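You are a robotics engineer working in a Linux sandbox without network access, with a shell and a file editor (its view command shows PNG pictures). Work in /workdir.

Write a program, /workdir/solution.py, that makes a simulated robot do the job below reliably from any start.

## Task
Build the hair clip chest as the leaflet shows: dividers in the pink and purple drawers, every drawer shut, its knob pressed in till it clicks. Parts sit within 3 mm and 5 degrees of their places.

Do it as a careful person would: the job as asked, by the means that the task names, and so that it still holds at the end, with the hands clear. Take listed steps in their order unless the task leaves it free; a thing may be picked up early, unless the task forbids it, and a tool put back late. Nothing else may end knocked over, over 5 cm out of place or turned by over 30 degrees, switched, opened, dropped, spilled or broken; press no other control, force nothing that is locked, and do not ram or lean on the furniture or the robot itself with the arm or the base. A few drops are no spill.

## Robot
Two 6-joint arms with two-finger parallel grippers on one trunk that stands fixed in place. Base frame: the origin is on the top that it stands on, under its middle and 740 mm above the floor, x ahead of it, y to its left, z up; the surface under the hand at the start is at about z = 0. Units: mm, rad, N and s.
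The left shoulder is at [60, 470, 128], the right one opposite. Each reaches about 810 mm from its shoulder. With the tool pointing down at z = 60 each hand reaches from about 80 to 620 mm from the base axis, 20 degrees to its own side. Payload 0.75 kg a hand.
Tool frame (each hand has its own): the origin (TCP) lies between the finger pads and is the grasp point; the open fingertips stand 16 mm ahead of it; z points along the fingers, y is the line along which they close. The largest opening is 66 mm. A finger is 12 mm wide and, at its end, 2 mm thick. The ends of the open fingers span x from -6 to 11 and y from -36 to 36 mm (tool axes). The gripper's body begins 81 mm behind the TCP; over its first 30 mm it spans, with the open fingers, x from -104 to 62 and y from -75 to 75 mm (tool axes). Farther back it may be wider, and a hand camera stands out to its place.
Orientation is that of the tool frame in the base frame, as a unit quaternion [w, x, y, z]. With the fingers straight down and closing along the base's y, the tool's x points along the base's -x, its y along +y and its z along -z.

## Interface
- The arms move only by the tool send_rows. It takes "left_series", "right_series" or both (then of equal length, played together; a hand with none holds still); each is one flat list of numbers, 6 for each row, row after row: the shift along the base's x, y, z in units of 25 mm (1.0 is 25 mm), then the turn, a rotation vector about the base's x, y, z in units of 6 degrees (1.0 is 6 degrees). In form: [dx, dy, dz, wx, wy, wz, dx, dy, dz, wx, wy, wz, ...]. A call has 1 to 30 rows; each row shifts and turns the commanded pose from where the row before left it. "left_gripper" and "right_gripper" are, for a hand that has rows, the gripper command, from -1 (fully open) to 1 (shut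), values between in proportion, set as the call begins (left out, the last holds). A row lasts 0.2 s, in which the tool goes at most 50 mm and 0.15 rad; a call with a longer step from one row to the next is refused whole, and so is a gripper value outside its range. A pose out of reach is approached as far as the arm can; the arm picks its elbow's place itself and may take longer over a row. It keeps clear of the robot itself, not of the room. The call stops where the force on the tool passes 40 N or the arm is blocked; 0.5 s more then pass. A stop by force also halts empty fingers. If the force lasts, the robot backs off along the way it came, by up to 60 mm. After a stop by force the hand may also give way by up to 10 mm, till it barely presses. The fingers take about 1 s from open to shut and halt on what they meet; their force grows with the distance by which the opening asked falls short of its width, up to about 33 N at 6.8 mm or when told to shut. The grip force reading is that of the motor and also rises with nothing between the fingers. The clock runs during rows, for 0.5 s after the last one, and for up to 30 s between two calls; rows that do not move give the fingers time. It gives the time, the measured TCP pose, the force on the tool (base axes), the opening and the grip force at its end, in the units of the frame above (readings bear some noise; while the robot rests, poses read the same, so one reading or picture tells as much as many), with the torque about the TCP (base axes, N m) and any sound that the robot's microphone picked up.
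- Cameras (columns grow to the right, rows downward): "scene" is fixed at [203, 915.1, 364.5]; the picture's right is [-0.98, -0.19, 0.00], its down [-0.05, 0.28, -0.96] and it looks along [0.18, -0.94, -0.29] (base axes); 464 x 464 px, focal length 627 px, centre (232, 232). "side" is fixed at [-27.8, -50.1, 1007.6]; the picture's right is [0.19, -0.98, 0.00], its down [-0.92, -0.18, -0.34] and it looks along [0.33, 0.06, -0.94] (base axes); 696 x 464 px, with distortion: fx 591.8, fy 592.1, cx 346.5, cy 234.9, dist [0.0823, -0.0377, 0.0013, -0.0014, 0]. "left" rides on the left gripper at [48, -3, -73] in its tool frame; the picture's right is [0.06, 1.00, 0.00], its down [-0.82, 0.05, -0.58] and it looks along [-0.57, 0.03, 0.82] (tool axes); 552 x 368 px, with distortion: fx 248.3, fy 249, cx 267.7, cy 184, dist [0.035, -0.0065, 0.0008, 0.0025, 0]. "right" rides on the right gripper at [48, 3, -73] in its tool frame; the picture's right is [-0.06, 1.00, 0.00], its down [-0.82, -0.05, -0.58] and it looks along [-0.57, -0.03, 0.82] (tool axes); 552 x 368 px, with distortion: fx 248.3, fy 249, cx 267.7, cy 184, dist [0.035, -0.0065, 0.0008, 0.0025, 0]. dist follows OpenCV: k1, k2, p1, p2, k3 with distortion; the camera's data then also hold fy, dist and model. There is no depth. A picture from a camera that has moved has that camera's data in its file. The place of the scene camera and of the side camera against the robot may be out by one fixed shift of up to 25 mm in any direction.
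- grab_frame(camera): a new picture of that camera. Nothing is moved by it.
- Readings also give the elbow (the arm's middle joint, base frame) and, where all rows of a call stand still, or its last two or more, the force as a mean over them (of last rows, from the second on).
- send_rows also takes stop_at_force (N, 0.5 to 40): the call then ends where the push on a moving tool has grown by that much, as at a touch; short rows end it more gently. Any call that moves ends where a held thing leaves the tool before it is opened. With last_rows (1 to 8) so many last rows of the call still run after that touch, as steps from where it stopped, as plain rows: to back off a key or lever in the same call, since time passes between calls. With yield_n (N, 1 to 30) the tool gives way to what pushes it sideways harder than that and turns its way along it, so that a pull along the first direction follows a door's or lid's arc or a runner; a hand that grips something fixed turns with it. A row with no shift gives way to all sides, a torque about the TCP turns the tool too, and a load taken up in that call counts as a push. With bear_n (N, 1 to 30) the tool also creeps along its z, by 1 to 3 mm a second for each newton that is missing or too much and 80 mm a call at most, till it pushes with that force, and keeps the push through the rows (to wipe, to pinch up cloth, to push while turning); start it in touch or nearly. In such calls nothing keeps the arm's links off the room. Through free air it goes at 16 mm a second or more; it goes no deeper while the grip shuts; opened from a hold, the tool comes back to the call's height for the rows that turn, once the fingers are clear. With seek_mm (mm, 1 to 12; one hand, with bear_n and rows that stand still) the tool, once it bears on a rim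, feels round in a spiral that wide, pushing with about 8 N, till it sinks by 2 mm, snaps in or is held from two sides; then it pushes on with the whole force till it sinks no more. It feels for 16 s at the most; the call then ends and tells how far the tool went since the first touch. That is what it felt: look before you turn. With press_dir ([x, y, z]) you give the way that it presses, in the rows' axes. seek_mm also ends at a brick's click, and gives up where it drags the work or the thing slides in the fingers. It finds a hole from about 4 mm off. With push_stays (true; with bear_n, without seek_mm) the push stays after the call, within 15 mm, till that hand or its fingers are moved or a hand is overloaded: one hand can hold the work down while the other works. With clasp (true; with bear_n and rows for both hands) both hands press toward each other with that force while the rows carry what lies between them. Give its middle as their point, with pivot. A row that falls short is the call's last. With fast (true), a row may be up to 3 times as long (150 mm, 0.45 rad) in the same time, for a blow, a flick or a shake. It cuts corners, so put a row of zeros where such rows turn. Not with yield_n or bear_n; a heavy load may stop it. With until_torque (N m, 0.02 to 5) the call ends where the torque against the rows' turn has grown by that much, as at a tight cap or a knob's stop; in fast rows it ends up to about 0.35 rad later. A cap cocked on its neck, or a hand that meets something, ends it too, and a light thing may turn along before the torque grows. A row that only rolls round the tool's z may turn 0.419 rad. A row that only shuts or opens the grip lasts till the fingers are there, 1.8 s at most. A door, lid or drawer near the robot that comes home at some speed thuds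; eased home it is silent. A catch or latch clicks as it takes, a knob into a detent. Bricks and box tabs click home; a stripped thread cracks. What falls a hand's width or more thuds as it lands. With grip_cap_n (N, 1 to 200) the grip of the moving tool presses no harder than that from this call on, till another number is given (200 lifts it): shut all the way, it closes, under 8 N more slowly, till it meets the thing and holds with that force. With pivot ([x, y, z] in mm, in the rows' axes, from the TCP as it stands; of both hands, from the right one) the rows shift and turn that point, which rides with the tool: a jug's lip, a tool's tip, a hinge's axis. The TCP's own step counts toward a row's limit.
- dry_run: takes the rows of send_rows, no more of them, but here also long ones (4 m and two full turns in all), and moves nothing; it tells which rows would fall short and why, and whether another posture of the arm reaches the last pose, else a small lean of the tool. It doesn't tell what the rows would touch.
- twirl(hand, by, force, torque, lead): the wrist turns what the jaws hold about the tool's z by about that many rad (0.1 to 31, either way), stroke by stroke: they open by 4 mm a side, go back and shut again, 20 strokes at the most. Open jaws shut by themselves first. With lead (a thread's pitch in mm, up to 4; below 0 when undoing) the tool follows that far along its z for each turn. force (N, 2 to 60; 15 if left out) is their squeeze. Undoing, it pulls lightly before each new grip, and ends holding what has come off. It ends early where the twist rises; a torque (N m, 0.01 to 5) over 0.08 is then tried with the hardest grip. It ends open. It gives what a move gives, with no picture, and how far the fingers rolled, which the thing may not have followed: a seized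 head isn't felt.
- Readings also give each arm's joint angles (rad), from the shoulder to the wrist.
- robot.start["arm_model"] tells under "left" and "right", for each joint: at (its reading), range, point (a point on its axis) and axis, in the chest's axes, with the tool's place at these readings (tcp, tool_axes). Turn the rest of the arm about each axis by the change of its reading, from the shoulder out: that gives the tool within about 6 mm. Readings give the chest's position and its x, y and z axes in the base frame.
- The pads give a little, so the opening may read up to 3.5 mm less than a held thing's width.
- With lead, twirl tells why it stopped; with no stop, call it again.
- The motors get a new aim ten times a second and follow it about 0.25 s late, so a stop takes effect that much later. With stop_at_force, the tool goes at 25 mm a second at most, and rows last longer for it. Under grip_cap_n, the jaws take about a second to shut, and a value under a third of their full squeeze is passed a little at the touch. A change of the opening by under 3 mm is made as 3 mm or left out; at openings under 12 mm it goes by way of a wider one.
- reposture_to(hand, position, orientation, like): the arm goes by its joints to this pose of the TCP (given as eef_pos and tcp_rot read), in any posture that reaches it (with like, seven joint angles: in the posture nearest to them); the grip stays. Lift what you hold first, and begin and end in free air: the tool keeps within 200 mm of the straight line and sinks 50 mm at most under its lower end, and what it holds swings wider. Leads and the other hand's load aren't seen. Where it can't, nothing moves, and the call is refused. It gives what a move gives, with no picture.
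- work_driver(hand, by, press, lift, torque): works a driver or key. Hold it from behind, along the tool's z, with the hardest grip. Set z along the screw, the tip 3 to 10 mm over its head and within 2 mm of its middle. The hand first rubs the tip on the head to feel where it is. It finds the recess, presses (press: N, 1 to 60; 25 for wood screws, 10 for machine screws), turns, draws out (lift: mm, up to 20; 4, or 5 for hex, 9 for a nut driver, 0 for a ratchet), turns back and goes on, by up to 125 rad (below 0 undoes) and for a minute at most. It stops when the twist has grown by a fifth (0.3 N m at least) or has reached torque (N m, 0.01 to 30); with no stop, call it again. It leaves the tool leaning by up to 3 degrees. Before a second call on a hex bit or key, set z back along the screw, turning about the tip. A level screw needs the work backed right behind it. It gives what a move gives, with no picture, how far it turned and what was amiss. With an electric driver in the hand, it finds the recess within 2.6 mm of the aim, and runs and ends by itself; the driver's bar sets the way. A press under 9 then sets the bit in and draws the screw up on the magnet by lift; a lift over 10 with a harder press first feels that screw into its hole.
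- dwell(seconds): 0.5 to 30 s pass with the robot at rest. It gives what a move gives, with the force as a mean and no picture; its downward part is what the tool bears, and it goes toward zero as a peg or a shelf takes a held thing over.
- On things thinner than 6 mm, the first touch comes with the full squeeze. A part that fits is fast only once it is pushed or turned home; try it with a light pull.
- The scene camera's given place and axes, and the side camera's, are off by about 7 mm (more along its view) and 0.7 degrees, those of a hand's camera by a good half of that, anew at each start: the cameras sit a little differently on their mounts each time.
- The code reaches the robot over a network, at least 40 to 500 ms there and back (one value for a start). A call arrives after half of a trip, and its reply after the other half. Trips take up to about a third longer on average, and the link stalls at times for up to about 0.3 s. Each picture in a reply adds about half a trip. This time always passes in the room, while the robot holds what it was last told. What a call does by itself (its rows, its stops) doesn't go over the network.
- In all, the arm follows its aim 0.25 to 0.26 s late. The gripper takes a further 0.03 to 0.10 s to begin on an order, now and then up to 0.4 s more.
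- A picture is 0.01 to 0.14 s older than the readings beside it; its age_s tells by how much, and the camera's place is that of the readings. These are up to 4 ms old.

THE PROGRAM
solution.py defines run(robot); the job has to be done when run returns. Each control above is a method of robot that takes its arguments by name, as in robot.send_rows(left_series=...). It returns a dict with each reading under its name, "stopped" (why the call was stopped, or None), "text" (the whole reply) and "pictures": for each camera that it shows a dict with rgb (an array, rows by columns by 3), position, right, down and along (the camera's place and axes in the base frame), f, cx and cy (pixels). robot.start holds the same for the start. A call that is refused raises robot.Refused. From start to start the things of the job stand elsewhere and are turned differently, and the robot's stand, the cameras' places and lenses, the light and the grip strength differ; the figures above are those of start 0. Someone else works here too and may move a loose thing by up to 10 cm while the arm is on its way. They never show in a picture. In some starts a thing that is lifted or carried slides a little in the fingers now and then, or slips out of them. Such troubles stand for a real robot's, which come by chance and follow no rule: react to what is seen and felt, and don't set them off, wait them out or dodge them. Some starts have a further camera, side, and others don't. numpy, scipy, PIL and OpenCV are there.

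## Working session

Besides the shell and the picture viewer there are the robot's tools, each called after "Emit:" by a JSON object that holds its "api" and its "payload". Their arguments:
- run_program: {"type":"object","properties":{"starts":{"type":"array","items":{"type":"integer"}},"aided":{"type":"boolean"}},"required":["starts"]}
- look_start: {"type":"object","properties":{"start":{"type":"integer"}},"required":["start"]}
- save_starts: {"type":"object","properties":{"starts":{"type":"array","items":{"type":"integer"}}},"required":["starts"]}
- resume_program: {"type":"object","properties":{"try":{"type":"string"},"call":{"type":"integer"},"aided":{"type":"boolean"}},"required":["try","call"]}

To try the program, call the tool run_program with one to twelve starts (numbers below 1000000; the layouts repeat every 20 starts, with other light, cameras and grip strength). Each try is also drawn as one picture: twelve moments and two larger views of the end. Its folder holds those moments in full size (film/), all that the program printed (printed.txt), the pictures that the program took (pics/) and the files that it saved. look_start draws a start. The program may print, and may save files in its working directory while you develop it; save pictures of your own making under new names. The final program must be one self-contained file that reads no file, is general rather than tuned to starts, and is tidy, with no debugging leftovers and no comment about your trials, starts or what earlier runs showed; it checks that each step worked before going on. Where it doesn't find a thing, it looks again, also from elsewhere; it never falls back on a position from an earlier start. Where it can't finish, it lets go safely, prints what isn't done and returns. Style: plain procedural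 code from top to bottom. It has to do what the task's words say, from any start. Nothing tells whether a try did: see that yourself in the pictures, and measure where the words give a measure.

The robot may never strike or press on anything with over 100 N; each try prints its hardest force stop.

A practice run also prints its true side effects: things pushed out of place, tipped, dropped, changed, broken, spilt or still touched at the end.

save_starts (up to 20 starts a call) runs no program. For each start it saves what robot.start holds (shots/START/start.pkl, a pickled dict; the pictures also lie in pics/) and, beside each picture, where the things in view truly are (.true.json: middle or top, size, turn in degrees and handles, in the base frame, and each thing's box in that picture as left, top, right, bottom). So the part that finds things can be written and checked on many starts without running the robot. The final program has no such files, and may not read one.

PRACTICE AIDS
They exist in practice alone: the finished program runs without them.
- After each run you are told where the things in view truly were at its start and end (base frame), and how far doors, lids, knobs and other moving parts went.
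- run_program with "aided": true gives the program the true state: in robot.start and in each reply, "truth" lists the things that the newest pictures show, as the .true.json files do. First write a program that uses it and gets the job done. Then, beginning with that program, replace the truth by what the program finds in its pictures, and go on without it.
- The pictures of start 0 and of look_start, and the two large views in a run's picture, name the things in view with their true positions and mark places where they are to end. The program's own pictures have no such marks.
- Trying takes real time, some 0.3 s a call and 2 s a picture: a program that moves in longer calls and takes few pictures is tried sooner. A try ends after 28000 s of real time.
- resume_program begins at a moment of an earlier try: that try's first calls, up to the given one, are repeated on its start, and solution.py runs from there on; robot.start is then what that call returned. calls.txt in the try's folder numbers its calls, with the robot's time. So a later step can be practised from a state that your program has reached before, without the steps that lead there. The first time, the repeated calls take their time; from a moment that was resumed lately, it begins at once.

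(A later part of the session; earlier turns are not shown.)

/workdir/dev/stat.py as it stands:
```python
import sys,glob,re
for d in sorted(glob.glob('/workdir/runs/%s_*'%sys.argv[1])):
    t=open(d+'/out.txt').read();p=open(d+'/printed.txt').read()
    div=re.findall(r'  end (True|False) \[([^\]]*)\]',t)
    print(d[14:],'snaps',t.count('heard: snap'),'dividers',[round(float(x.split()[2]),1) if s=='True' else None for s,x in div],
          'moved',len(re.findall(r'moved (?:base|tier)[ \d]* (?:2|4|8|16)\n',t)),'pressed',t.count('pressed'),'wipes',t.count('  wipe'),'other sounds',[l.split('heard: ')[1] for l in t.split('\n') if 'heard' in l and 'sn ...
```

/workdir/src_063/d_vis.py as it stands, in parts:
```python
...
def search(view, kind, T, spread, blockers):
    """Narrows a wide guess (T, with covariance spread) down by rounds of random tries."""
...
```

Emit:
{"api": "run_program", "payload": {"starts": [172,173,174,175,176,177,178,179,181,182,184,189]}}

```text
start 172: the program ran to its end; ended at 1382 s after 669 calls; force stops 0; side effects: none; picture: runs/064_start172/film.png
truly, at the start (base frame, mm): clip chest base middle [410.0, 34.0, 32.0], turned -172.0 degrees; chest tier middle [307.0, 385.0, 27.0], turned -90.0 degrees; chest tier middle [439.0, 385.0, 27.0], turned -90.0 degrees; chest top middle [454.0, 228.0, 22.0], turned -90.0 degrees; purple chest drawer middle [423.0, -250.0, 21.0], turned -89.0 degrees; white drawer divider middle [366.0, 283.0, 19.0], turned 0.0 degrees; purple chest drawer middle [302.0, -166.0, 21.0], turned -89.0 degrees; white drawer divider middle [366.0, 248.0, 19.0], turned 0.0 degrees; green chest drawer middle [304.0, -338.0, 21.0], turned -89.0 degrees; green chest drawer middle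 [422.0, -164.0, 21.0], turned -89.0 degrees; pink chest drawer middle [303.0, -252.0, 21.0], turned -89.0 degrees; white drawer divider middle [366.0, 213.0, 19.0], turned 0.0 degrees; pink chest drawer middle [424.0, -336.0, 21.0], turned -89.0 degrees; white drawer divider middle [366.0, 178.0, 19.0], turned 0.0 degrees; drawer knob middle [275.0, 270.0, 16.0], turned 90.0 degrees; drawer knob middle [275.0, 230.0, 16.0], turned 90.0 degrees
truly, at the end (base frame, mm): clip chest base middle [355.0, 0.0, 32.0], turned -90.0 degrees; chest tier middle [355.0, 0.0, 80.0], turned -90.0 degrees; chest tier middle [355.0, 0.0, 119.0], turned -90.0 degrees; chest top middle [355.0, 1.0, 153.0], turned -90.0 degrees; purple chest drawer middle [353.0, -31.0, 39.0], turned -90.0 degrees; white drawer divider middle [356.0, -31.0, 118.0], turned 90.0 degrees; purple chest drawer middle [353.0, 32.0, 39.0], turned -90.0 degrees; white drawer divider middle [356.0, 32.0, 118.0], turned -89.0 degrees; green chest drawer middle [352.0, -32.0, 78.0], turned -91.0 degrees; green chest drawer middle [353.0, 32.0, 78.0], turned -90.0 degrees; pink chest drawer middle [353.0, 32.0, 117.0], turned -90.0 degrees; white drawer divider middle [356.0, -31.0, 40.0], turned -90.0 degrees; pink chest drawer middle [353.0, -31.0, 117.0], turned -90.0 degrees; white drawer divider middle [355.0, 32.0, 40.0], turned 90.0 degrees; drawer knob middle [301.0, -31.0, 117.0], turned -90.0 degrees; drawer knob middle [300.0, -31.0, 78.0], turned -91.0 degrees

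start 173: the program ran to its end; ended at 1310 s after 690 calls; force stops 0; side effects: none; picture: runs/064_start173/film.png
truly, at the start (base frame, mm): clip chest base middle [372.0, 16.0, 32.0], turned 148.0 degrees; chest tier middle [307.0, 385.0, 27.0], turned -90.0 degrees; chest tier middle [439.0, 385.0, 27.0], turned -90.0 degrees; chest top middle [454.0, 228.0, 22.0], turned -90.0 degrees; purple chest drawer middle [423.0, -262.0, 21.0], turned -91.0 degrees; white drawer divider middle [366.0, 283.0, 19.0], turned 0.0 degrees; purple chest drawer middle [305.0, -173.0, 21.0], turned -91.0 degrees; white drawer divider middle [366.0, 248.0, 19.0], turned 0.0 degrees; green chest drawer middle [301.0, -345.0, 21.0], turned -91.0 degrees; green chest drawer middle [425.0, -176.0, 21.0], turned -91.0 degrees; pink chest drawer middle [303.0, -259.0, 21.0], turned -91.0 degrees; white drawer divider middle [366.0, 213.0, 19.0], turned 0.0 degrees; pink chest drawer middle [421.0, -348.0, 21.0], turned -91.0 degrees; white drawer divider middle [366.0, 178.0, 19.0], turned 0.0 degrees; drawer knob middle [275.0, 270.0, 16.0], turned 90.0 degrees; drawer knob middle [275.0, 230.0, 16.0], turned 90.0 degrees
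truly, at the end (base frame, mm): clip chest base middle [345.0, 0.0, 32.0], turned -89.0 degrees; chest tier middle [345.0, 0.0, 80.0], turned -89.0 degrees; chest tier middle [345.0, 1.0, 119.0], turned -89.0 degrees; chest top middle [345.0, 1.0, 153.0], turned -89.0 degrees; purple chest drawer middle [343.0, -32.0, 39.0], turned -89.0 degrees; white drawer divider middle [346.0, -30.0, 118.0], turned 91.0 degrees; purple chest drawer middle [342.0, 32.0, 39.0], turned -89.0 degrees; white drawer divider middle [345.0, 33.0, 118.0], turned 91.0 degrees; green chest drawer middle [343.0, -31.0, 78.0], turned -89.0 degrees; green chest drawer middle [342.0, 32.0, 78.0], turned -89.0 degrees; pink chest drawer middle [342.0, 33.0, 117.0], turned -89.0 degrees; white drawer divider middle [346.0, -32.0, 40.0], turned 91.0 degrees; pink chest drawer middle [344.0, -31.0, 117.0], turned -89.0 degrees; white drawer divider middle [345.0, 32.0, 40.0], turned 91.0 degrees; drawer knob middle [292.0, -32.0, 117.0], turned -89.0 degrees; drawer knob middle [291.0, -32.0, 78.0], turned 91.0 degrees

start 174: the program ran to its end; ended at 1584 s after 727 calls; force stops 0; side effects: none; picture: runs/064_start174/film.png
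truly, at the start (base frame, mm): clip chest base middle [371.0, 3.0, 32.0], turned 179.0 degrees; chest tier middle [307.0, 335.0, 27.0], turned -90.0 degrees; chest tier middle [439.0, 335.0, 27.0], turned -90.0 degrees; chest top middle [454.0, 178.0, 22.0], turned -90.0 degrees; purple chest drawer middle [437.0, -298.0, 21.0], turned -91.0 degrees; white drawer divider middle [366.0, 233.0, 19.0], turned 0.0 degrees; purple chest drawer middle [318.0, -211.0, 21.0], turned -91.0 degrees; white drawer divider middle [366.0, 198.0, 19.0], turned 0.0 degrees; green chest drawer middle [316.0, -383.0, 21.0], turned -91.0 degrees; green chest drawer middle [438.0, -212.0, 21.0], turned -91.0 degrees; pink chest drawer middle [317.0, -297.0, 21.0], turned -91.0 degrees; white drawer divider middle [366.0, 163.0, 19.0], turned 0.0 degrees; pink chest drawer middle [436.0, -384.0, 21.0], turned -91.0 degrees; white drawer divider middle [366.0, 128.0, 19.0], turned 0.0 degrees; drawer knob middle [275.0, 220.0, 16.0], turned 90.0 degrees; drawer knob middle [275.0, 180.0, 16.0], turned 90.0 degrees
truly, at the end (base frame, mm): clip chest base middle [344.0, -3.0, 32.0], turned -92.0 degrees; chest tier middle [344.0, -3.0, 80.0], turned -92.0 degrees; chest tier middle [344.0, -3.0, 119.0], turned -92.0 degrees; chest top middle [344.0, -3.0, 153.0], turned -92.0 degrees; purple chest drawer middle [341.0, -34.0, 39.0], turned -92.0 degrees; white drawer divider middle [344.0, -34.0, 118.0], turned 88.0 degrees; purple chest drawer middle [343.0, 29.0, 39.0], turned -92.0 degrees; white drawer divider middle [347.0, 29.0, 118.0], turned 88.0 degrees; green chest drawer middle [341.0, -34.0, 78.0], turned -92.0 degrees; green chest drawer middle [343.0, 29.0, 78.0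], turned -92.0 degrees; pink chest drawer middle [343.0, 29.0, 117.0], turned -92.0 degrees; white drawer divider middle [344.0, -35.0, 40.0], turned 88.0 degrees; pink chest drawer middle [341.0, -34.0, 117.0], turned -92.0 degrees; white drawer divider middle [346.0, 29.0, 40.0], turned -92.0 degrees; drawer knob middle [289.0, -32.0, 117.0], turned -92.0 degrees; drawer knob middle [289.0, -33.0, 78.0], turned -92.0 degrees

start 175: the program ran to its end; ended at 1561 s after 749 calls; force stops 0; side effects: none; picture: runs/064_start175/film.png
truly, at the start (base frame, mm): clip chest base middle [375.0, 14.0, 32.0], turned -23.0 degrees; chest tier middle [307.0, 385.0, 27.0], turned -90.0 degrees; chest tier middle [439.0, 385.0, 27.0], turned -90.0 degrees; chest top middle [454.0, 228.0, 22.0], turned -90.0 degrees; purple chest drawer middle [425.0, -235.0, 21.0], turned -91.0 degrees; white drawer divider middle [366.0, 283.0, 19.0], turned 0.0 degrees; purple chest drawer middle [307.0, -147.0, 21.0], turned -91.0 degrees; white drawer divider middle [366.0, 248.0, 19.0], turned 0.0 degrees; green chest drawer middle [304.0, -319.0, 21.0], turned -91.0 degrees; green chest drawer middle [427.0, -149.0, 21.0], turned -91.0 degrees; pink chest drawer middle [305.0, -233.0, 21.0], turned -91.0 degrees; white drawer divider middle [366.0, 213.0, 19.0], turned 0.0 degrees; pink chest drawer middle [424.0, -321.0, 21.0], turned -91.0 degrees; white drawer divider middle [366.0, 178.0, 19.0], turned 0.0 degrees; drawer knob middle [275.0, 270.0, 16.0], turned 90.0 degrees; drawer knob middle [275.0, 230.0, 16.0], turned 90.0 degrees
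truly, at the end (base frame, mm): clip chest base middle [349.0, 0.0, 32.0], turned -92.0 degrees; chest tier middle [349.0, 0.0, 80.0], turned -92.0 degrees; chest tier middle [349.0, -1.0, 119.0], turned -92.0 degrees; chest top middle [349.0, -1.0, 153.0], turned -92.0 degrees; purple chest drawer middle [345.0, -32.0, 39.0], turned -92.0 degrees; purple chest drawer middle [347.0, 32.0, 39.0], turned -92.0 degrees; green chest drawer middle [345.0, -31.0, 78.0], turned -92.0 degrees; green chest drawer middle [348.0, 32.0, 78.0], turned -92.0 degrees; pink chest drawer middle [348.0, 31.0, 117.0], turned -92.0 degrees; white drawer divider middle [348.0, -32.0, 40.0], turned 88.0 degrees; pink chest drawer middle [346.0, -32.0, 117.0], turned -92.0 degrees; white drawer divider middle [350.0, 32.0, 40.0], turned 88.0 degrees; drawer knob middle [294.0, -30.0, 117.0], turned 88.0 degrees; drawer knob middle [294.0, -29.0, 78.0], turned -92.0 degrees; drawer knob middle [293.0, -30.0, 39.0], turned 88.0 degrees; drawer knob middle [296.0, 33.0, 117.0], turned -92.0 degrees

start 176: the program ran to its end; ended at 1520 s after 722 calls; force stops 0; side effects: none; picture: runs/064_start176/film.png
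truly, at the start (base frame, mm): clip chest base middle [407.0, 51.0, 32.0], turned -2.0 degrees; chest tier middle [307.0, 385.0, 27.0], turned -90.0 degrees; chest tier middle [439.0, 385.0, 27.0], turned -90.0 degrees; chest top middle [454.0, 228.0, 22.0], turned -90.0 degrees; purple chest drawer middle [432.0, -260.0, 21.0], turned -91.0 degrees; white drawer divider middle [366.0, 283.0, 19.0], turned 0.0 degrees; purple chest drawer middle [313.0, -173.0, 21.0], turned -91.0 degrees; white drawer divider middle [366.0, 248.0, 19.0], turned 0.0 degrees; green chest drawer middle [311.0, -345.0, 21.0], turned -91.0 degrees; green chest drawer middle [433.0, -174.0, 21.0], turned -91.0 degrees; pink chest drawer middle [312.0, -259.0, 21.0], turned -91.0 degrees; white drawer divider middle [366.0, 213.0, 19.0], turned 0.0 degrees; pink chest drawer middle [431.0, -346.0, 21.0], turned -91.0 degrees; white drawer divider middle [366.0, 178.0, 19.0], turned 0.0 degrees; drawer knob middle [275.0, 270.0, 16.0], turned 90.0 degrees; drawer knob middle [275.0, 230.0, 16.0], turned 90.0 degrees
truly, at the end (base frame, mm): clip chest base middle [339.0, -1.0, 32.0], turned -89.0 degrees; chest tier middle [339.0, -1.0, 80.0], turned -89.0 degrees; chest tier middle [340.0, -1.0, 119.0], turned -89.0 degrees; chest top middle [340.0, -1.0, 153.0], turned -89.0 degrees; purple chest drawer middle [337.0, -32.0, 39.0], turned -89.0 degrees; white drawer divider middle [340.0, -32.0, 118.0], turned -89.0 degrees; purple chest drawer middle [336.0, 30.0, 39.0], turned -89.0 degrees; white drawer divider middle [340.0, 30.0, 118.0], turned 91.0 degrees; green chest drawer middle [337.0, -33.0, 78.0], turned -89.0 degrees; green chest drawer middle [337.0, 31.0, 78.0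], turned -89.0 degrees; pink chest drawer middle [337.0, 30.0, 117.0], turned -89.0 degrees; white drawer divider middle [341.0, -33.0, 40.0], turned 91.0 degrees; pink chest drawer middle [338.0, -33.0, 117.0], turned -89.0 degrees; white drawer divider middle [340.0, 31.0, 40.0], turned 91.0 degrees; drawer knob middle [286.0, -33.0, 117.0], turned 91.0 degrees; drawer knob middle [285.0, -34.0, 78.0], turned -89.0 degrees

start 177: the program ran to its end; ended at 1386 s after 721 calls; force stops 0; side effects: none; picture: runs/064_start177/film.png
truly, at the start (base frame, mm): clip chest base middle [402.0, -74.0, 32.0], turned -100.0 degrees; chest tier middle [307.0, 285.0, 27.0], turned -90.0 degrees; chest tier middle [439.0, 285.0, 27.0], turned -90.0 degrees; chest top middle [454.0, 128.0, 22.0], turned -90.0 degrees; purple chest drawer middle [430.0, -373.0, 21.0], turned -89.0 degrees; white drawer divider middle [366.0, 183.0, 19.0], turned 0.0 degrees; purple chest drawer middle [308.0, -290.0, 21.0], turned -89.0 degrees; white drawer divider middle [366.0, 148.0, 19.0], turned 0.0 degrees; green chest drawer middle [312.0, -462.0, 21.0], turned -89.0 degrees; green chest drawer middle [428.0, -287.0, 21.0], turned -89.0 degrees; pink chest drawer middle [310.0, -376.0, 21.0], turned -89.0 degrees; white drawer divider middle [366.0, 113.0, 19.0], turned 0.0 degrees; pink chest drawer middle [432.0, -459.0, 21.0], turned -89.0 degrees; white drawer divider middle [366.0, 78.0, 19.0], turned 0.0 degrees; drawer knob middle [275.0, 170.0, 16.0], turned 90.0 degrees; drawer knob middle [275.0, 130.0, 16.0], turned 90.0 degrees
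truly, at the end (base frame, mm): clip chest base middle [334.0, -54.0, 32.0], turned -106.0 degrees; chest tier middle [334.0, -55.0, 80.0], turned -106.0 degrees; chest tier middle [334.0, -55.0, 119.0], turned -106.0 degrees; chest top middle [334.0, -56.0, 153.0], turned -106.0 degrees; purple chest drawer middle [323.0, -84.0, 39.0], turned -105.0 degrees; white drawer divider middle [326.0, -86.0, 118.0], turned 74.0 degrees; purple chest drawer middle [340.0, -23.0, 39.0], turned -105.0 degrees; white drawer divider middle [343.0, -25.0, 118.0], turned -106.0 degrees; green chest drawer middle [323.0, -84.0, 78.0], turned -105.0 degrees; green chest drawer middle [341.0, -23.0, 78.0], turned -106.0 degrees; pink chest drawer middle [340.0, -24.0, 117.0], turned -106.0 degrees; white drawer divider middle [327.0, -85.0, 40.0], turned 75.0 degrees; pink chest drawer middle [323.0, -85.0, 117.0], turned -106.0 degrees; white drawer divider middle [343.0, -25.0, 40.0], turned 75.0 degrees; drawer knob middle [273.0, -71.0, 117.0], turned -106.0 degrees; drawer knob middle [273.0, -71.0, 78.0], turned -105.0 degrees
Trouble: pink 1 is not where it was

start 178: the program ran to its end; ended at 1410 s after 719 calls; force stops 0; side effects: none; picture: runs/064_start178/film.png
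truly, at the start (base frame, mm): clip chest base middle [360.0, 8.0, 32.0], turned -154.0 degrees; chest tier middle [307.0, 385.0, 27.0], turned -90.0 degrees; chest tier middle [439.0, 385.0, 27.0], turned -90.0 degrees; chest top middle [454.0, 228.0, 22.0], turned -90.0 degrees; purple chest drawer middle [431.0, -245.0, 21.0], turned -86.0 degrees; white drawer divider middle [366.0, 283.0, 19.0], turned 0.0 degrees; purple chest drawer middle [304.0, -169.0, 21.0], turned -86.0 degrees; white drawer divider middle [366.0, 248.0, 19.0], turned 0.0 degrees; green chest drawer middle [318.0, -340.0, 21.0], turned -86.0 degrees; green chest drawer middle [424.0, -159.0, 21.0], turned -86.0 degrees; pink chest drawer middle [311.0, -254.0, 21.0], turned -86.0 degrees; white drawer divider middle [366.0, 213.0, 19.0], turned 0.0 degrees; pink chest drawer middle [438.0, -331.0, 21.0], turned -86.0 degrees; white drawer divider middle [366.0, 178.0, 19.0], turned 0.0 degrees; drawer knob middle [275.0, 270.0, 16.0], turned 90.0 degrees; drawer knob middle [275.0, 230.0, 16.0], turned 90.0 degrees
truly, at the end (base frame, mm): clip chest base middle [345.0, -2.0, 32.0], turned -90.0 degrees; chest tier middle [345.0, -2.0, 80.0], turned -90.0 degrees; chest tier middle [345.0, -1.0, 119.0], turned -90.0 degrees; chest top middle [345.0, -1.0, 153.0], turned -90.0 degrees; purple chest drawer middle [343.0, -33.0, 39.0], turned -90.0 degrees; purple chest drawer middle [343.0, 29.0, 39.0], turned -90.0 degrees; green chest drawer middle [343.0, -33.0, 78.0], turned -90.0 degrees; green chest drawer middle [343.0, 30.0, 78.0], turned -90.0 degrees; pink chest drawer middle [342.0, 31.0, 117.0], turned -90.0 degrees; white drawer divider middle [346.0, -33.0, 40.0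], turned -90.0 degrees; pink chest drawer middle [343.0, -33.0, 117.0], turned -90.0 degrees; drawer knob middle [291.0, -33.0, 117.0], turned 90.0 degrees; drawer knob middle [291.0, -33.0, 78.0], turned 90.0 degrees; drawer knob middle [291.0, -34.0, 39.0], turned 90.0 degrees; drawer knob middle [291.0, 30.0, 117.0], turned 90.0 degrees; drawer knob middle [291.0, 30.0, 78.0], turned -90.0 degrees

start 179: the program ran to its end; ended at 1491 s after 702 calls; force stops 0; side effects: none; picture: runs/064_start179/film.png
truly, at the start (base frame, mm): clip chest base middle [398.0, 28.0, 32.0], turned -96.0 degrees; chest tier middle [307.0, 385.0, 27.0], turned -90.0 degrees; chest tier middle [439.0, 385.0, 27.0], turned -90.0 degrees; chest top middle [454.0, 228.0, 22.0], turned -90.0 degrees; purple chest drawer middle [434.0, -237.0, 21.0], turned -88.0 degrees; white drawer divider middle [366.0, 283.0, 19.0], turned 0.0 degrees; purple chest drawer middle [312.0, -155.0, 21.0], turned -88.0 degrees; white drawer divider middle [366.0, 248.0, 19.0], turned 0.0 degrees; green chest drawer middle [317.0, -327.0, 21.0], turned -88.0 degrees; green chest drawer middle [432.0, -151.0, 21.0], turned -88.0 degrees; pink chest drawer middle [314.0, -241.0, 21.0], turned -88.0 degrees; white drawer divider middle [366.0, 213.0, 19.0], turned 0.0 degrees; pink chest drawer middle [437.0, -323.0, 21.0], turned -88.0 degrees; white drawer divider middle [366.0, 178.0, 19.0], turned 0.0 degrees; drawer knob middle [275.0, 270.0, 16.0], turned 90.0 degrees; drawer knob middle [275.0, 230.0, 16.0], turned 90.0 degrees
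truly, at the end (base frame, mm): clip chest base middle [356.0, 3.0, 32.0], turned -89.0 degrees; chest tier middle [356.0, 3.0, 80.0], turned -89.0 degrees; chest tier middle [356.0, 3.0, 119.0], turned -89.0 degrees; chest top middle [355.0, 3.0, 153.0], turned -89.0 degrees; purple chest drawer middle [354.0, -28.0, 39.0], turned -89.0 degrees; white drawer divider middle [357.0, -29.0, 118.0], turned 91.0 degrees; purple chest drawer middle [354.0, 35.0, 39.0], turned -89.0 degrees; green chest drawer middle [355.0, -28.0, 78.0], turned -89.0 degrees; green chest drawer middle [353.0, 35.0, 78.0], turned -89.0 degrees; pink chest drawer middle [353.0, 34.0, 117.0], turned -89.0 degrees; white drawer divider middle [357.0, -27.0, 40.0], turned 91.0 degrees; pink chest drawer middle [354.0, -29.0, 117.0], turned -89.0 degrees; white drawer divider middle [357.0, 35.0, 40.0], turned 91.0 degrees; drawer knob middle [302.0, -30.0, 117.0], turned -89.0 degrees; drawer knob middle [303.0, -29.0, 78.0], turned -89.0 degrees; drawer knob middle [302.0, -29.0, 39.0], turned -89.0 degrees
Trouble: green 2 is not where it was

start 181: the program ran to its end; ended at 1338 s after 673 calls; force stops 0; side effects: none; picture: runs/064_start181/film.png
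truly, at the start (base frame, mm): clip chest base middle [383.0, 27.0, 32.0], turned -76.0 degrees; chest tier middle [307.0, 385.0, 27.0], turned -90.0 degrees; chest tier middle [439.0, 385.0, 27.0], turned -90.0 degrees; chest top middle [454.0, 228.0, 22.0], turned -90.0 degrees; purple chest drawer middle [431.0, -226.0, 21.0], turned -89.0 degrees; white drawer divider middle [366.0, 283.0, 19.0], turned 0.0 degrees; purple chest drawer middle [309.0, -142.0, 21.0], turned -89.0 degrees; white drawer divider middle [366.0, 248.0, 19.0], turned 0.0 degrees; green chest drawer middle [312.0, -314.0, 21.0], turned -89.0 degrees; green chest drawer middle [429.0, -140.0, 21.0], turned -89.0 degrees; pink chest drawer middle [311.0, -228.0, 21.0], turned -89.0 degrees; white drawer divider middle [366.0, 213.0, 19.0], turned 0.0 degrees; pink chest drawer middle [432.0, -312.0, 21.0], turned -89.0 degrees; white drawer divider middle [366.0, 178.0, 19.0], turned 0.0 degrees; drawer knob middle [275.0, 270.0, 16.0], turned 90.0 degrees; drawer knob middle [275.0, 230.0, 16.0], turned 90.0 degrees
truly, at the end (base frame, mm): clip chest base middle [345.0, 0.0, 32.0], turned -90.0 degrees; chest tier middle [346.0, 0.0, 80.0], turned -89.0 degrees; chest tier middle [346.0, 0.0, 119.0], turned -89.0 degrees; chest top middle [346.0, 1.0, 153.0], turned -89.0 degrees; purple chest drawer middle [343.0, -32.0, 39.0], turned -90.0 degrees; white drawer divider middle [347.0, -30.0, 118.0], turned -89.0 degrees; purple chest drawer middle [343.0, 32.0, 39.0], turned -89.0 degrees; white drawer divider middle [346.0, 32.0, 118.0], turned -89.0 degrees; green chest drawer middle [343.0, -31.0, 78.0], turned -89.0 degrees; green chest drawer middle [343.0, 32.0, 78.0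], turned -89.0 degrees; pink chest drawer middle [343.0, 32.0, 117.0], turned -89.0 degrees; white drawer divider middle [346.0, -32.0, 40.0], turned 90.0 degrees; pink chest drawer middle [344.0, -31.0, 117.0], turned -89.0 degrees; white drawer divider middle [346.0, 32.0, 40.0], turned 91.0 degrees; drawer knob middle [292.0, -32.0, 117.0], turned 91.0 degrees; drawer knob middle [292.0, -32.0, 78.0], turned 91.0 degrees

start 182: the program ran to its end; ended at 1388 s after 660 calls; force stops 0; side effects: none; picture: runs/064_start182/film.png
truly, at the start (base frame, mm): clip chest base middle [370.0, 22.0, 32.0], turned -113.0 degrees; chest tier middle [307.0, 385.0, 27.0], turned -90.0 degrees; chest tier middle [439.0, 385.0, 27.0], turned -90.0 degrees; chest top middle [454.0, 228.0, 22.0], turned -90.0 degrees; purple chest drawer middle [439.0, -238.0, 21.0], turned -90.0 degrees; white drawer divider middle [366.0, 283.0, 19.0], turned 0.0 degrees; purple chest drawer middle [319.0, -152.0, 21.0], turned -90.0 degrees; white drawer divider middle [366.0, 248.0, 19.0], turned 0.0 degrees; green chest drawer middle [319.0, -324.0, 21.0], turned -90.0 degrees; green chest drawer middle [439.0, -152.0, 21.0], turned -90.0 degrees; pink chest drawer middle [319.0, -238.0, 21.0], turned -90.0 degrees; white drawer divider middle [366.0, 213.0, 19.0], turned 0.0 degrees; pink chest drawer middle [439.0, -324.0, 21.0], turned -90.0 degrees; white drawer divider middle [366.0, 178.0, 19.0], turned 0.0 degrees; drawer knob middle [275.0, 270.0, 16.0], turned 90.0 degrees; drawer knob middle [275.0, 230.0, 16.0], turned 90.0 degrees
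truly, at the end (base frame, mm): clip chest base middle [350.0, -2.0, 32.0], turned -91.0 degrees; chest tier middle [350.0, -2.0, 80.0], turned -91.0 degrees; chest tier middle [350.0, -2.0, 119.0], turned -91.0 degrees; chest top middle [350.0, -2.0, 153.0], turned -90.0 degrees; purple chest drawer middle [347.0, -34.0, 39.0], turned -91.0 degrees; white drawer divider middle [351.0, -33.0, 118.0], turned 90.0 degrees; purple chest drawer middle [347.0, 30.0, 39.0], turned -91.0 degrees; white drawer divider middle [351.0, 30.0, 118.0], turned -91.0 degrees; green chest drawer middle [347.0, -33.0, 78.0], turned -91.0 degrees; green chest drawer middle [348.0, 30.0, 78.0], turned -90.0 degrees; pink chest drawer middle [348.0, 30.0, 117.0], turned -91.0 degrees; white drawer divider middle [350.0, -33.0, 40.0], turned -90.0 degrees; pink chest drawer middle [348.0, -33.0, 117.0], turned -90.0 degrees; drawer knob middle [296.0, -33.0, 117.0], turned -90.0 degrees; drawer knob middle [295.0, -33.0, 39.0], turned -91.0 degrees; drawer knob middle [296.0, 31.0, 117.0], turned -91.0 degrees

start 184: the program ran to its end; ended at 1357 s after 727 calls; force stops 0; side effects: none; picture: runs/064_start184/film.png
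truly, at the start (base frame, mm): clip chest base middle [401.0, 36.0, 32.0], turned -166.0 degrees; chest tier middle [307.0, 385.0, 27.0], turned -90.0 degrees; chest tier middle [439.0, 385.0, 27.0], turned -90.0 degrees; chest top middle [454.0, 228.0, 22.0], turned -90.0 degrees; purple chest drawer middle [435.0, -258.0, 21.0], turned -88.0 degrees; white drawer divider middle [366.0, 283.0, 19.0], turned 0.0 degrees; purple chest drawer middle [313.0, -176.0, 21.0], turned -88.0 degrees; white drawer divider middle [366.0, 248.0, 19.0], turned 0.0 degrees; green chest drawer middle [318.0, -348.0, 21.0], turned -88.0 degrees; green chest drawer middle [432.0, -172.0, 21.0], turned -88.0 degrees; pink chest drawer middle [315.0, -262.0, 21.0], turned -88.0 degrees; white drawer divider middle [366.0, 213.0, 19.0], turned 0.0 degrees; pink chest drawer middle [438.0, -344.0, 21.0], turned -88.0 degrees; white drawer divider middle [366.0, 178.0, 19.0], turned 0.0 degrees; drawer knob middle [275.0, 270.0, 16.0], turned 90.0 degrees; drawer knob middle [275.0, 230.0, 16.0], turned 90.0 degrees
truly, at the end (base frame, mm): clip chest base middle [345.0, 0.0, 32.0], turned -91.0 degrees; chest tier middle [345.0, 1.0, 80.0], turned -91.0 degrees; chest tier middle [345.0, 1.0, 119.0], turned -90.0 degrees; chest top middle [344.0, 1.0, 153.0], turned -90.0 degrees; purple chest drawer middle [342.0, -31.0, 39.0], turned -91.0 degrees; white drawer divider middle [345.0, -30.0, 118.0], turned -91.0 degrees; purple chest drawer middle [343.0, 32.0, 39.0], turned -90.0 degrees; white drawer divider middle [346.0, 33.0, 118.0], turned -90.0 degrees; green chest drawer middle [342.0, -31.0, 78.0], turned -90.0 degrees; green chest drawer middle [343.0, 32.0, 78.0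], turned -90.0 degrees; pink chest drawer middle [343.0, 33.0, 117.0], turned -90.0 degrees; white drawer divider middle [345.0, -31.0, 40.0], turned 89.0 degrees; pink chest drawer middle [342.0, -30.0, 117.0], turned -91.0 degrees; white drawer divider middle [345.0, 32.0, 40.0], turned -90.0 degrees; drawer knob middle [290.0, -30.0, 117.0], turned 89.0 degrees; drawer knob middle [290.0, -31.0, 39.0], turned 89.0 degrees

start 189: the program ran to its end; ended at 1441 s after 746 calls; force stops 0; side effects: none; picture: runs/064_start189/film.png
truly, at the start (base frame, mm): clip chest base middle [368.0, 22.0, 32.0], turned 36.0 degrees; chest tier middle [305.0, 405.0, 27.0], turned -1.0 degrees; chest tier middle [439.0, 385.0, 27.0], turned -90.0 degrees; chest top middle [454.0, 228.0, 22.0], turned -90.0 degrees; purple chest drawer middle [422.0, -247.0, 21.0], turned -85.0 degrees; white drawer divider middle [366.0, 283.0, 19.0], turned 0.0 degrees; purple chest drawer middle [295.0, -171.0, 21.0], turned -85.0 degrees; white drawer divider middle [366.0, 248.0, 19.0], turned 0.0 degrees; green chest drawer middle [309.0, -343.0, 21.0], turned -85.0 degrees; green chest drawer middle [414.0, -161.0, 21.0], turned -85.0 degrees; pink chest drawer middle [302.0, -257.0, 21.0], turned -85.0 degrees; white drawer divider middle [366.0, 213.0, 19.0], turned 0.0 degrees; pink chest drawer middle [429.0, -332.0, 21.0], turned -85.0 degrees; white drawer divider middle [366.0, 178.0, 19.0], turned 0.0 degrees; drawer knob middle [321.0, 314.0, 12.0], turned 32.0 degrees; drawer knob middle [289.0, 320.0, 12.0], turned 68.0 degrees
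truly, at the end (base frame, mm): clip chest base middle [337.0, -4.0, 32.0], turned -90.0 degrees; chest tier middle [338.0, -3.0, 80.0], turned -89.0 degrees; chest tier middle [338.0, -3.0, 119.0], turned -89.0 degrees; chest top middle [338.0, -3.0, 153.0], turned -89.0 degrees; purple chest drawer middle [335.0, -35.0, 39.0], turned -89.0 degrees; white drawer divider middle [340.0, -34.0, 118.0], turned -89.0 degrees; purple chest drawer middle [335.0, 28.0, 39.0], turned -89.0 degrees; white drawer divider middle [338.0, 28.0, 118.0], turned 90.0 degrees; green chest drawer middle [336.0, -35.0, 78.0], turned -89.0 degrees; green chest drawer middle [335.0, 28.0, 78.0], turned -89.0 degrees; pink chest drawer middle [335.0, 28.0, 117.0], turned -90.0 degrees; white drawer divider middle [338.0, -35.0, 40.0], turned 90.0 degrees; pink chest drawer middle [336.0, -35.0, 117.0], turned -89.0 degrees; white drawer divider middle [338.0, 28.0, 40.0], turned -89.0 degrees; drawer knob middle [284.0, -35.0, 117.0], turned 91.0 degrees; drawer knob middle [283.0, 28.0, 117.0], turned 90.0 degrees
```

```bash
cd /workdir; python3 dev/stat.py 064; grep -h "TEXT" runs/064_*/out.txt | grep -v "heard: snap" | cut -c1-200 | head; echo; grep -h "entered" runs/064_*/out.txt | python3 -c "
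import sys,re,numpy as np
L=sys.stdin.read().splitlines();A=np.array([[float(x) for x in re.search(r'\[([^\]]*)\]',l)[1].split()] for l in L]);print(len(A),A.min(0),A.max(0),[l for l in L if not l.endswith('[]')])"; for s in 177 179; do grep -B9 "TROUBLE" runs/064_start$s/out.txt | grep -v "fr [di]" | cut -c1-130; done
```

```text
064_start172 snaps 6 dividers [-0.6, 0.2, -0.1, 0.3] moved 1 pressed 18 wipes 9 other sounds [] | 
064_start173 snaps 6 dividers [-0.9, 0.3, -0.9, 0.1] moved 0 pressed 23 wipes 10 other sounds [] | 
064_start174 snaps 6 dividers [-0.5, 0.4, 0.3, 0.4] moved 0 pressed 22 wipes 8 other sounds [] | 
064_start175 snaps 6 dividers [-1.0, 0.5, -0.4, 0.4] moved 0 pressed 18 wipes 9 other sounds [] | 
064_start176 snaps 6 dividers [0.1, 1.0, 0.1, 0.2] moved 1 pressed 23 wipes 15 other sounds [] | 
064_start177 snaps 6 dividers [-0.1, 0.6, -0.0, 0.3] moved 0 pressed 20 wipes 16 other sounds [] | Trouble: pink 1 is not where it was
064_start178 snaps 6 dividers [0.2, 0.2, 0.7, 0.5] moved 0 pressed 24 wipes 7 other sounds [] | 
064_start179 snaps 6 dividers [-0.0, -1.0, -0.7, 0.2] moved 0 pressed 20 wipes 15 other sounds [] | Trouble: green 2 is not where it was
064_start181 snaps 6 dividers [-1.6, 0.1, -0.7, 0.4] moved 1 pressed 18 wipes 15 other sounds [] | 
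064_start182 snaps 6 dividers [-0.8, 0.6, -0.9, 0.6] moved 0 pressed 18 wipes 13 other sounds [] | 
064_start184 snaps 6 dividers [-2.2, 0.1, -0.2, 0.4] moved 0 pressed 21 wipes 12 other sounds [] | 
064_start189 snaps 6 dividers [-0.2, 0.1, -0.3, 0.4] moved 0 pressed 21 wipes 7 other sounds [] | 

72 [-0.86  9.59 -0.09] [ 0.7  14.17  6.97] []
    [292 r] pink 1 s0 q0.93 n188 chi1 [-0.07 -0.27 -0.02 -0.01  0.18 -0.04]
    [294 r] pink 1 s0 q0.05 n11 chi14 [ 0.44 -1.86 -1.56 -0.38 -0.09  0.04]
    [294 r] pink 1 s3 q0.04 n10 chi898 [-8.87 -7.14 -0.51 -0.17 -0.24  4.48]
    [294 r] pink 1 s9 q0.28 n56 chi12455 [-21.35  55.11  -0.25   0.05  -0.21   0.17]
    [296 r] pink 1 s0 q0.05 n11 chi13 [ 0.3  -1.93 -1.51 -0.36 -0.27  0.19]
    [296 r] pink 1 s3 q0.09 n17 chi2584 [-24.18  -5.13  -0.19  -0.01   0.21  -3.61]
    [296 r] pink 1 s9 q0.34 n61 chi12272 [-21.36  57.94  -0.2    0.12  -0.18   0.09]
TROUBLE pink 1 is not where it was
    [213 r] green 2 s-1 q0.96 n138 chi0 [ 0.06  0.55 -1.83 -0.1   0.01 -0.  ]
    [215 r] green 2 s0 q0.09 n15 chi12 [ 2.15  1.54  0.92 -0.04  0.11 -0.17]
    [215 r] green 2 s3 q0.19 n31 chi1510 [ -0.02   7.11   0.59   0.05   0.   -11.62]
    [215 r] green 2 s9 q0.11 n18 chi2502 [ -1.71   3.01   0.14   0.    -0.02 -13.77]
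    [217 r] green 2 s0 q0.08 n13 chi13 [ 2.67 -1.11 -2.12 -0.19 -0.17 -0.39]
    [217 r] green 2 s3 q0.12 n20 chi1398 [ -3.27   2.23   0.12   0.05   0.07 -10.7 ]
    [217 r] green 2 s9 q0.13 n21 chi2260 [ -1.73   1.99   0.24   0.01   0.05 -13.51]
TROUBLE green 2 is not where it was
```

```bash
cd /workdir && python3 dev/final.py && cp solution.py final_065.py && wc solution.py && awk 'length>125' solution.py | head && python3 -c "import ast;ast.parse(open('solution.py').read())" && grep -n "open(\|log(\|note(\|pickle\|truth" solution.py | head
```

```text
unused top ['run']
2094 lines; longest 125
 2094 13251 96810 solution.py
530:    L = np.log(blur(rgb, 1.0) + 6)
621:    light = np.log(blur(view["rgb"].max(2), 2.0) + 30)
```

```bash
cd /workdir && sed -n 1,330p solution.py
```

```text
"""Builds the hair clip chest in the order of its leaflet.

Every part has a model of its edges. The hand cameras fit these models, and one Kalman filter
keeps the parts' poses together with the errors of the arms' joints and the cameras' mounts.
Units are mm, rad and N unless a name says degrees; poses are 4 x 4 matrices.
"""
import cv2
import numpy as np
from scipy.spatial.transform import Rotation

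X, Y, Z = np.eye(3)
DOWN = np.diag([-1.0, 1.0, -1.0, 1.0])
PAD = np.array([3.0, 0.0, 12.0])


class Trouble(Exception):
    """A step did not work out."""


class Blocked(Trouble):
    """Something keeps the fingers from a part."""


# ---------------------------------------------------------------- geometry

def pose(position=(0, 0, 0), turn=(0, 0, 0)):
    T = np.eye(4)
    T[:3, :3] = cv2.Rodrigues(np.array(turn, float))[0]
    T[:3, 3] = position
    return T


def shift(x=0.0, y=0.0, z=0.0):
    return pose((x, y, z))


def spin(axis, degrees):
    return pose(turn=axis * np.radians(degrees))


def inverse(T):
    out = np.eye(4)
    out[:3, :3] = T[:3, :3].T
    out[:3, 3] = -T[:3, :3].T @ T[:3, 3]
    return out


def carry(T, points):
    return np.asarray(points, float) @ T[:3, :3].T + T[:3, 3]


def turn_of(T):
    return Rotation.from_matrix(T[:3, :3]).as_rotvec()


def nudge(T, step):
    """T after a small shift and turn in its own axes."""
    return T @ pose(step[:3], step[3:])


def step_to(A, B):
    """The shift and turn, in A's axes, that take A to B."""
    D = inverse(A) @ B
    return np.r_[D[:3, 3], turn_of(D)]


def adjoint(T):
    A = np.zeros((6, 6))
    A[:3, :3] = A[3:, 3:] = T[:3, :3]
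    A[:3, 3:] = np.cross(T[:3, 3], T[:3, :3].T).T
    return A


def heading(T):
    return np.degrees(np.arctan2(T[1, 0], T[0, 0]))


def wrap(degrees):
    return (degrees + 180) % 360 - 180


def unit(v):
    return v / (np.linalg.norm(v, axis=-1, keepdims=True) + 1e-12)


def norm(v):
    return float(np.linalg.norm(v))


# ---------------------------------------------------------------- arms

JOINTS = [0, 1, 3, 4, 5, 6]
STIFFNESS = np.array([230.0, 280.0, 270.0, 48.0, 80.0, 10.0])
LOCAL_ERROR = 0.0013
WALL_Y = -550.0
ELBOW_Y = WALL_Y + 45
arms = {}
sounds = []


def chain(hand, q):
    """The tool's pose, and the joints' axes and places, at the joint angles q."""
    arm = arms[hand]
    T = shift(z=arm["trunk"])
    axes, places = np.zeros((6, 3)), np.zeros((6, 3))
    for j in range(6):
        axes[j] = T[:3, :3] @ arm["axes"][j]
        places[j] = carry(T, arm["places"][j])
        joint = pose(turn=arm["axes"][j] * (q[j] - arm["home"][j]))
        joint[:3, 3] = arm["places"][j] - joint[:3, :3] @ arm["places"][j]
        T = T @ joint
    return T @ arm["tool"], axes, places


def jacobian(hand, q):
    """The tool's pose, and how the joints shift and turn it in its own axes."""
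    T, axes, places = chain(hand, q)
    return T, np.r_[(np.cross(axes, T[:3, 3] - places) @ T[:3, :3]).T, (axes @ T[:3, :3]).T]


def weight_torque(hand, q):
    """Roughly what the arm's own weight puts on each joint, in N m."""
    T, axes, p = chain(hand, q)
    masses = [(1, 0.79, (p[1] + 2 * p[2]) / 3), (2, 0.32, (p[2] + p[3]) / 2), (3, 0.41, (p[3] + p[4]) / 2),
              (4, 0.12, (p[4] + p[5]) / 2), (5, 0.7, carry(T, (-10, 0, -110)))]
    torque = np.zeros(6)
    for link, mass, middle in masses:
        torque[:link + 1] += mass * 0.00981 * (np.cross(middle - p, -Z) * axes).sum(1)[:link + 1]
    return torque


def local_share(hand, q):
    """How much of the joint error found at the last look still holds at q."""
    return 0.93 * np.exp(-norm(q - arms[hand]["looked"]) / 0.6)


def joint_error(hand, q):
    arm = arms[hand]
    return arm["offset"] + arm["flex"] * weight_torque(hand, q) + arm["local"] * local_share(hand, q)


def true_joints(hand):
    return arms[hand]["q"] + joint_error(hand, arms[hand]["q"])


def tool(hand):
    """Where the tool truly is, as far as the filter knows."""
    return chain(hand, true_joints(hand))[0]


def solve(hand, goal, q=None):
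    """Joint angles that put the tool at goal (near q if given), or None."""
    if q is None:
        reach = carry(goal, (0, 0, -200)) - arms[hand]["places"][0]
        sign = arms[hand]["axes"][0][2]
        q = np.array([np.arctan2(reach[1], reach[0]) * sign, 0.1, 1.5, 0.0, 1.4, 0.0])
        across = inverse(chain(hand, q)[0]) @ goal
        roll = np.arctan2(across[1, 0] - across[0, 1], across[0, 0] + across[1, 1])
        q[5] = roll * jacobian(hand, q)[1][5, 5]
    q = q.copy()
    for _ in range(40):
        T, J = jacobian(hand, q)
        step = np.linalg.lstsq(J, step_to(T, goal), rcond=1e-7)[0]
        q += step / max(1.0, np.abs(step).max() / 0.3)
        if np.abs(step).max() < 1e-5:
            q[5] = (q[5] + np.pi) % (2 * np.pi) - np.pi
            return q if norm(step_to(T, goal)) < 0.1 else None
    return None


def read_pose(reply, hand):
    w, x, y, z = reply[hand + "_tcp_rot"]
    return pose(reply[hand + "_eef_pos"], Rotation.from_quat([x, y, z, w]).as_rotvec())


def take_readings(reply):
    """Joins the coarse joint readings and the finer pose reading of each arm."""
    for hand, arm in arms.items():
        q = np.array(reply[hand + "_joint angles"])[JOINTS]
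        T, J = jacobian(hand, q)
        weight = 1 / np.array([0.13] * 3 + [0.0008] * 3)
        A = np.r_[J * weight[:, None], np.eye(6) / 0.0006]
        b = np.r_[step_to(T, read_pose(reply, hand)) * weight, np.zeros(6)]
        arm["q"] = q + np.linalg.lstsq(A, b, rcond=None)[0]
        arm["width"] = reply[hand + "_width"]
    sounds.extend(text for text in reply["text"].split("\n") if text.startswith("heard"))


def set_up_arms(start):
    for hand in ("left", "right"):
        model = start["arm_model"][hand]
        tip = pose(model["tcp"], turn_of(np.array(model["tool_axes"]).T))
        arms[hand] = dict(axes=unit(np.array(model["axis"])[JOINTS]), places=np.array(model["point"])[JOINTS],
                          home=np.array(model["at"])[JOINTS], limits=np.array(model["range"])[JOINTS],
                          tool=tip, trunk=round(start["chest position"][2]), offset=np.zeros(6), flex=np.zeros(6),
                          local=np.zeros(6), looked=np.zeros(6), trim=np.zeros(6), way_out=[], leaning=None)
    take_readings(start)


def friction(hand, q):
    """The middle and the half width of the lead that the command needs to move each joint."""
    load = weight_torque(hand, q)[1]
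    middle = np.array([0, -0.002 - 0.003 * load, -0.0055, 0, -0.001, 0]) + arms[hand]["trim"]
    return middle, np.array([0.0025, 0.0085 + 0.0015 * abs(load), 0.0075, 0.0025, 0.004, 0.0025])


def send_rows(robot, hand, series, **options):
    """One call. A stop or a row that falls short leaves the command in doubt, and is trouble."""
    reply = robot.send_rows(**{hand + "_series": series}, **options)
    take_readings(reply)
    if reply["stopped"] or "out of reach" in reply["text"]:
        arms[hand]["command"] = chain(hand, arms[hand]["q"])[0]
        raise Trouble(reply["stopped"] or "the arm fell short")


def send(robot, hand, commands):
    """Sends joint commands as rows of tool steps."""
    arm = arms[hand]
    rows, last = [], arm["command"]
    for q in commands:
        T = chain(hand, q)[0]
        row = np.r_[(T[:3, 3] - last[:3, 3]) / 25, np.degrees(turn_of(T @ inverse(last))) / 6]
        pieces = int(max(norm(row[:3]) / 1.9, norm(row[3:]) / 1.35)) + 1
        rows += [row / pieces] * pieces
        last = T
    arm["command"] = last
    for first in range(0, len(rows), 30):
        send_rows(robot, hand, [float(v) for v in np.ravel(rows[first:first + 30])])


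def drive(robot, hand, path, origin=None):
    """Follows a path of joint readings, leading each joint by its friction, and relaxes at the end.

    In free air, what is missed at the end trims the next command. A path from a given origin may touch things.
    """
    arm = arms[hand]
    commands, last = [], arm["q"] if origin is None else origin
    for q in path:
        middle, half = friction(hand, q)
        sense = np.sign(q - last) * (np.abs(q - last) > 2e-4)
        last = np.where(sense != 0, q, last)
        commands.append(q + middle + sense * half)
    send(robot, hand, commands + [commands[-1]] * 2 + [path[-1] + middle])
    if origin is None:
        arm["trim"] += 0.6 * np.clip(path[-1] - arm["q"], -0.01, 0.01) * (sense != 0)


def inch(robot, hand, miss):
    """Makes up a small miss (tool axes) with waist, elbow and wrist. The command only shifts, which it does exactly."""
    arm = arms[hand]
    q, J = arm["q"], jacobian(hand, arm["q"])[1]
    moved, idle = [0, 2, 4], [1, 3, 5]
    step = np.zeros(6)
    step[moved] = np.linalg.solve(J[:3, moved].T @ J[:3, moved] + 900 * np.eye(3), J[:3, moved].T @ miss)
    sense = np.sign(step) * (np.abs(step) * np.linalg.norm(J[:3], axis=0) > 0.15)
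    middle, half = friction(hand, q)
    now = solve(hand, arm["command"], q)
    commands = []
    for lead in (sense * half, sense * half, 0):
        change = q + step + middle + lead - now
        turn = J[3:, moved] @ change[moved]
        change[idle] = -np.linalg.solve(J[3:, idle].T @ J[3:, idle] + 0.01 * np.eye(3), J[3:, idle].T @ turn)
        commands.append(now + change)
    send(robot, hand, commands)
    arm["trim"] += 0.8 * np.clip(q + step - arm["q"], -0.006, 0.006) * (sense != 0)


def readings_for(hand, q):
    """What the joints read when they truly stand at q."""
    return q - joint_error(hand, q - arms[hand]["offset"])


def line(hand, q, goals, pace):
    """True joint angles along straight lines from q through the goals, at most pace mm apart."""
    path = []
    for goal in goals:
        T = chain(hand, q)[0]
        turn = step_to(T, goal)[3:]
        count = int(max(norm(goal[:3, 3] - T[:3, 3]), norm(turn) * 250) / pace) + 1
        for f in np.arange(1, count + 1) / count:
            between = T @ pose(turn=turn * f)
            between[:3, 3] += (goal[:3, 3] - T[:3, 3]) * f
            q = solve(hand, between, q)
            if q is None:
                raise Trouble("a pose on the way is out of reach")
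            path.append(q)
    return path


def move(robot, hand, *goals, pace=20.0):
    drive(robot, hand, [readings_for(hand, q) for q in line(hand, true_joints(hand), goals, pace)])


def press(robot, hand, *goals, pace=2.0):
    """Aims at the goals in turn, from the first on. The soft joints give about 1 mm for each N."""
    q = solve(hand, goals[0], true_joints(hand))
    if q is None:
        raise Trouble("a pose is out of reach")
    drive(robot, hand, [readings_for(hand, p) for p in line(hand, q, goals[1:], pace)], readings_for(hand, q))


def bear(robot, hand, q, start, end):
    """With the tool resting on something at the readings q, changes its push (N, base axes) from start to end."""
    T, J = jacobian(hand, q)
    middle, half = friction(hand, q)
    forces = np.linspace(start, end, int(norm(end - start) / 2.5) + 2)[1:]
    leads = np.r_[forces, forces[-1:]] @ T[:3, :3] @ J[:3] / 1000 / STIFFNESS
    send(robot, hand, q + middle + leads + np.clip(leads / 2, -half, half))


def wipe(robot, hand, step, force):
    """Shifts the tool by a small step while it pushes with the force (both in base axes)."""
    q = arms[hand]["q"]
    T, J = jacobian(hand, q)
    middle, half = friction(hand, q)
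    change = np.linalg.solve(J, np.r_[step @ T[:3, :3], 0, 0, 0])
    lead = force @ T[:3, :3] @ J[:3] / 1000 / STIFFNESS
    lead += middle + np.clip(half * change / 0.002 + lead / 2, -half, half)
    send(robot, hand, [q + lead + change * f for f in np.r_[np.linspace(0, 1, int(norm(step)) + 2), 1]])


def strain(hand, *poses):
    """How near the poses bring the arm to its limits: 0 when at ease, infinite when out of reach."""
    total, limits = 0.0, arms[hand]["limits"]
    for T in poses:
        q = solve(hand, T)
        if q is None:
            return np.inf
        reading, elbow = readings_for(hand, q), chain(hand, q)[2][2]
        room = np.r_[reading - limits[:, 0], limits[:, 1] - reading, reading[2] - 0.45, reading[4] - 0.1,
```

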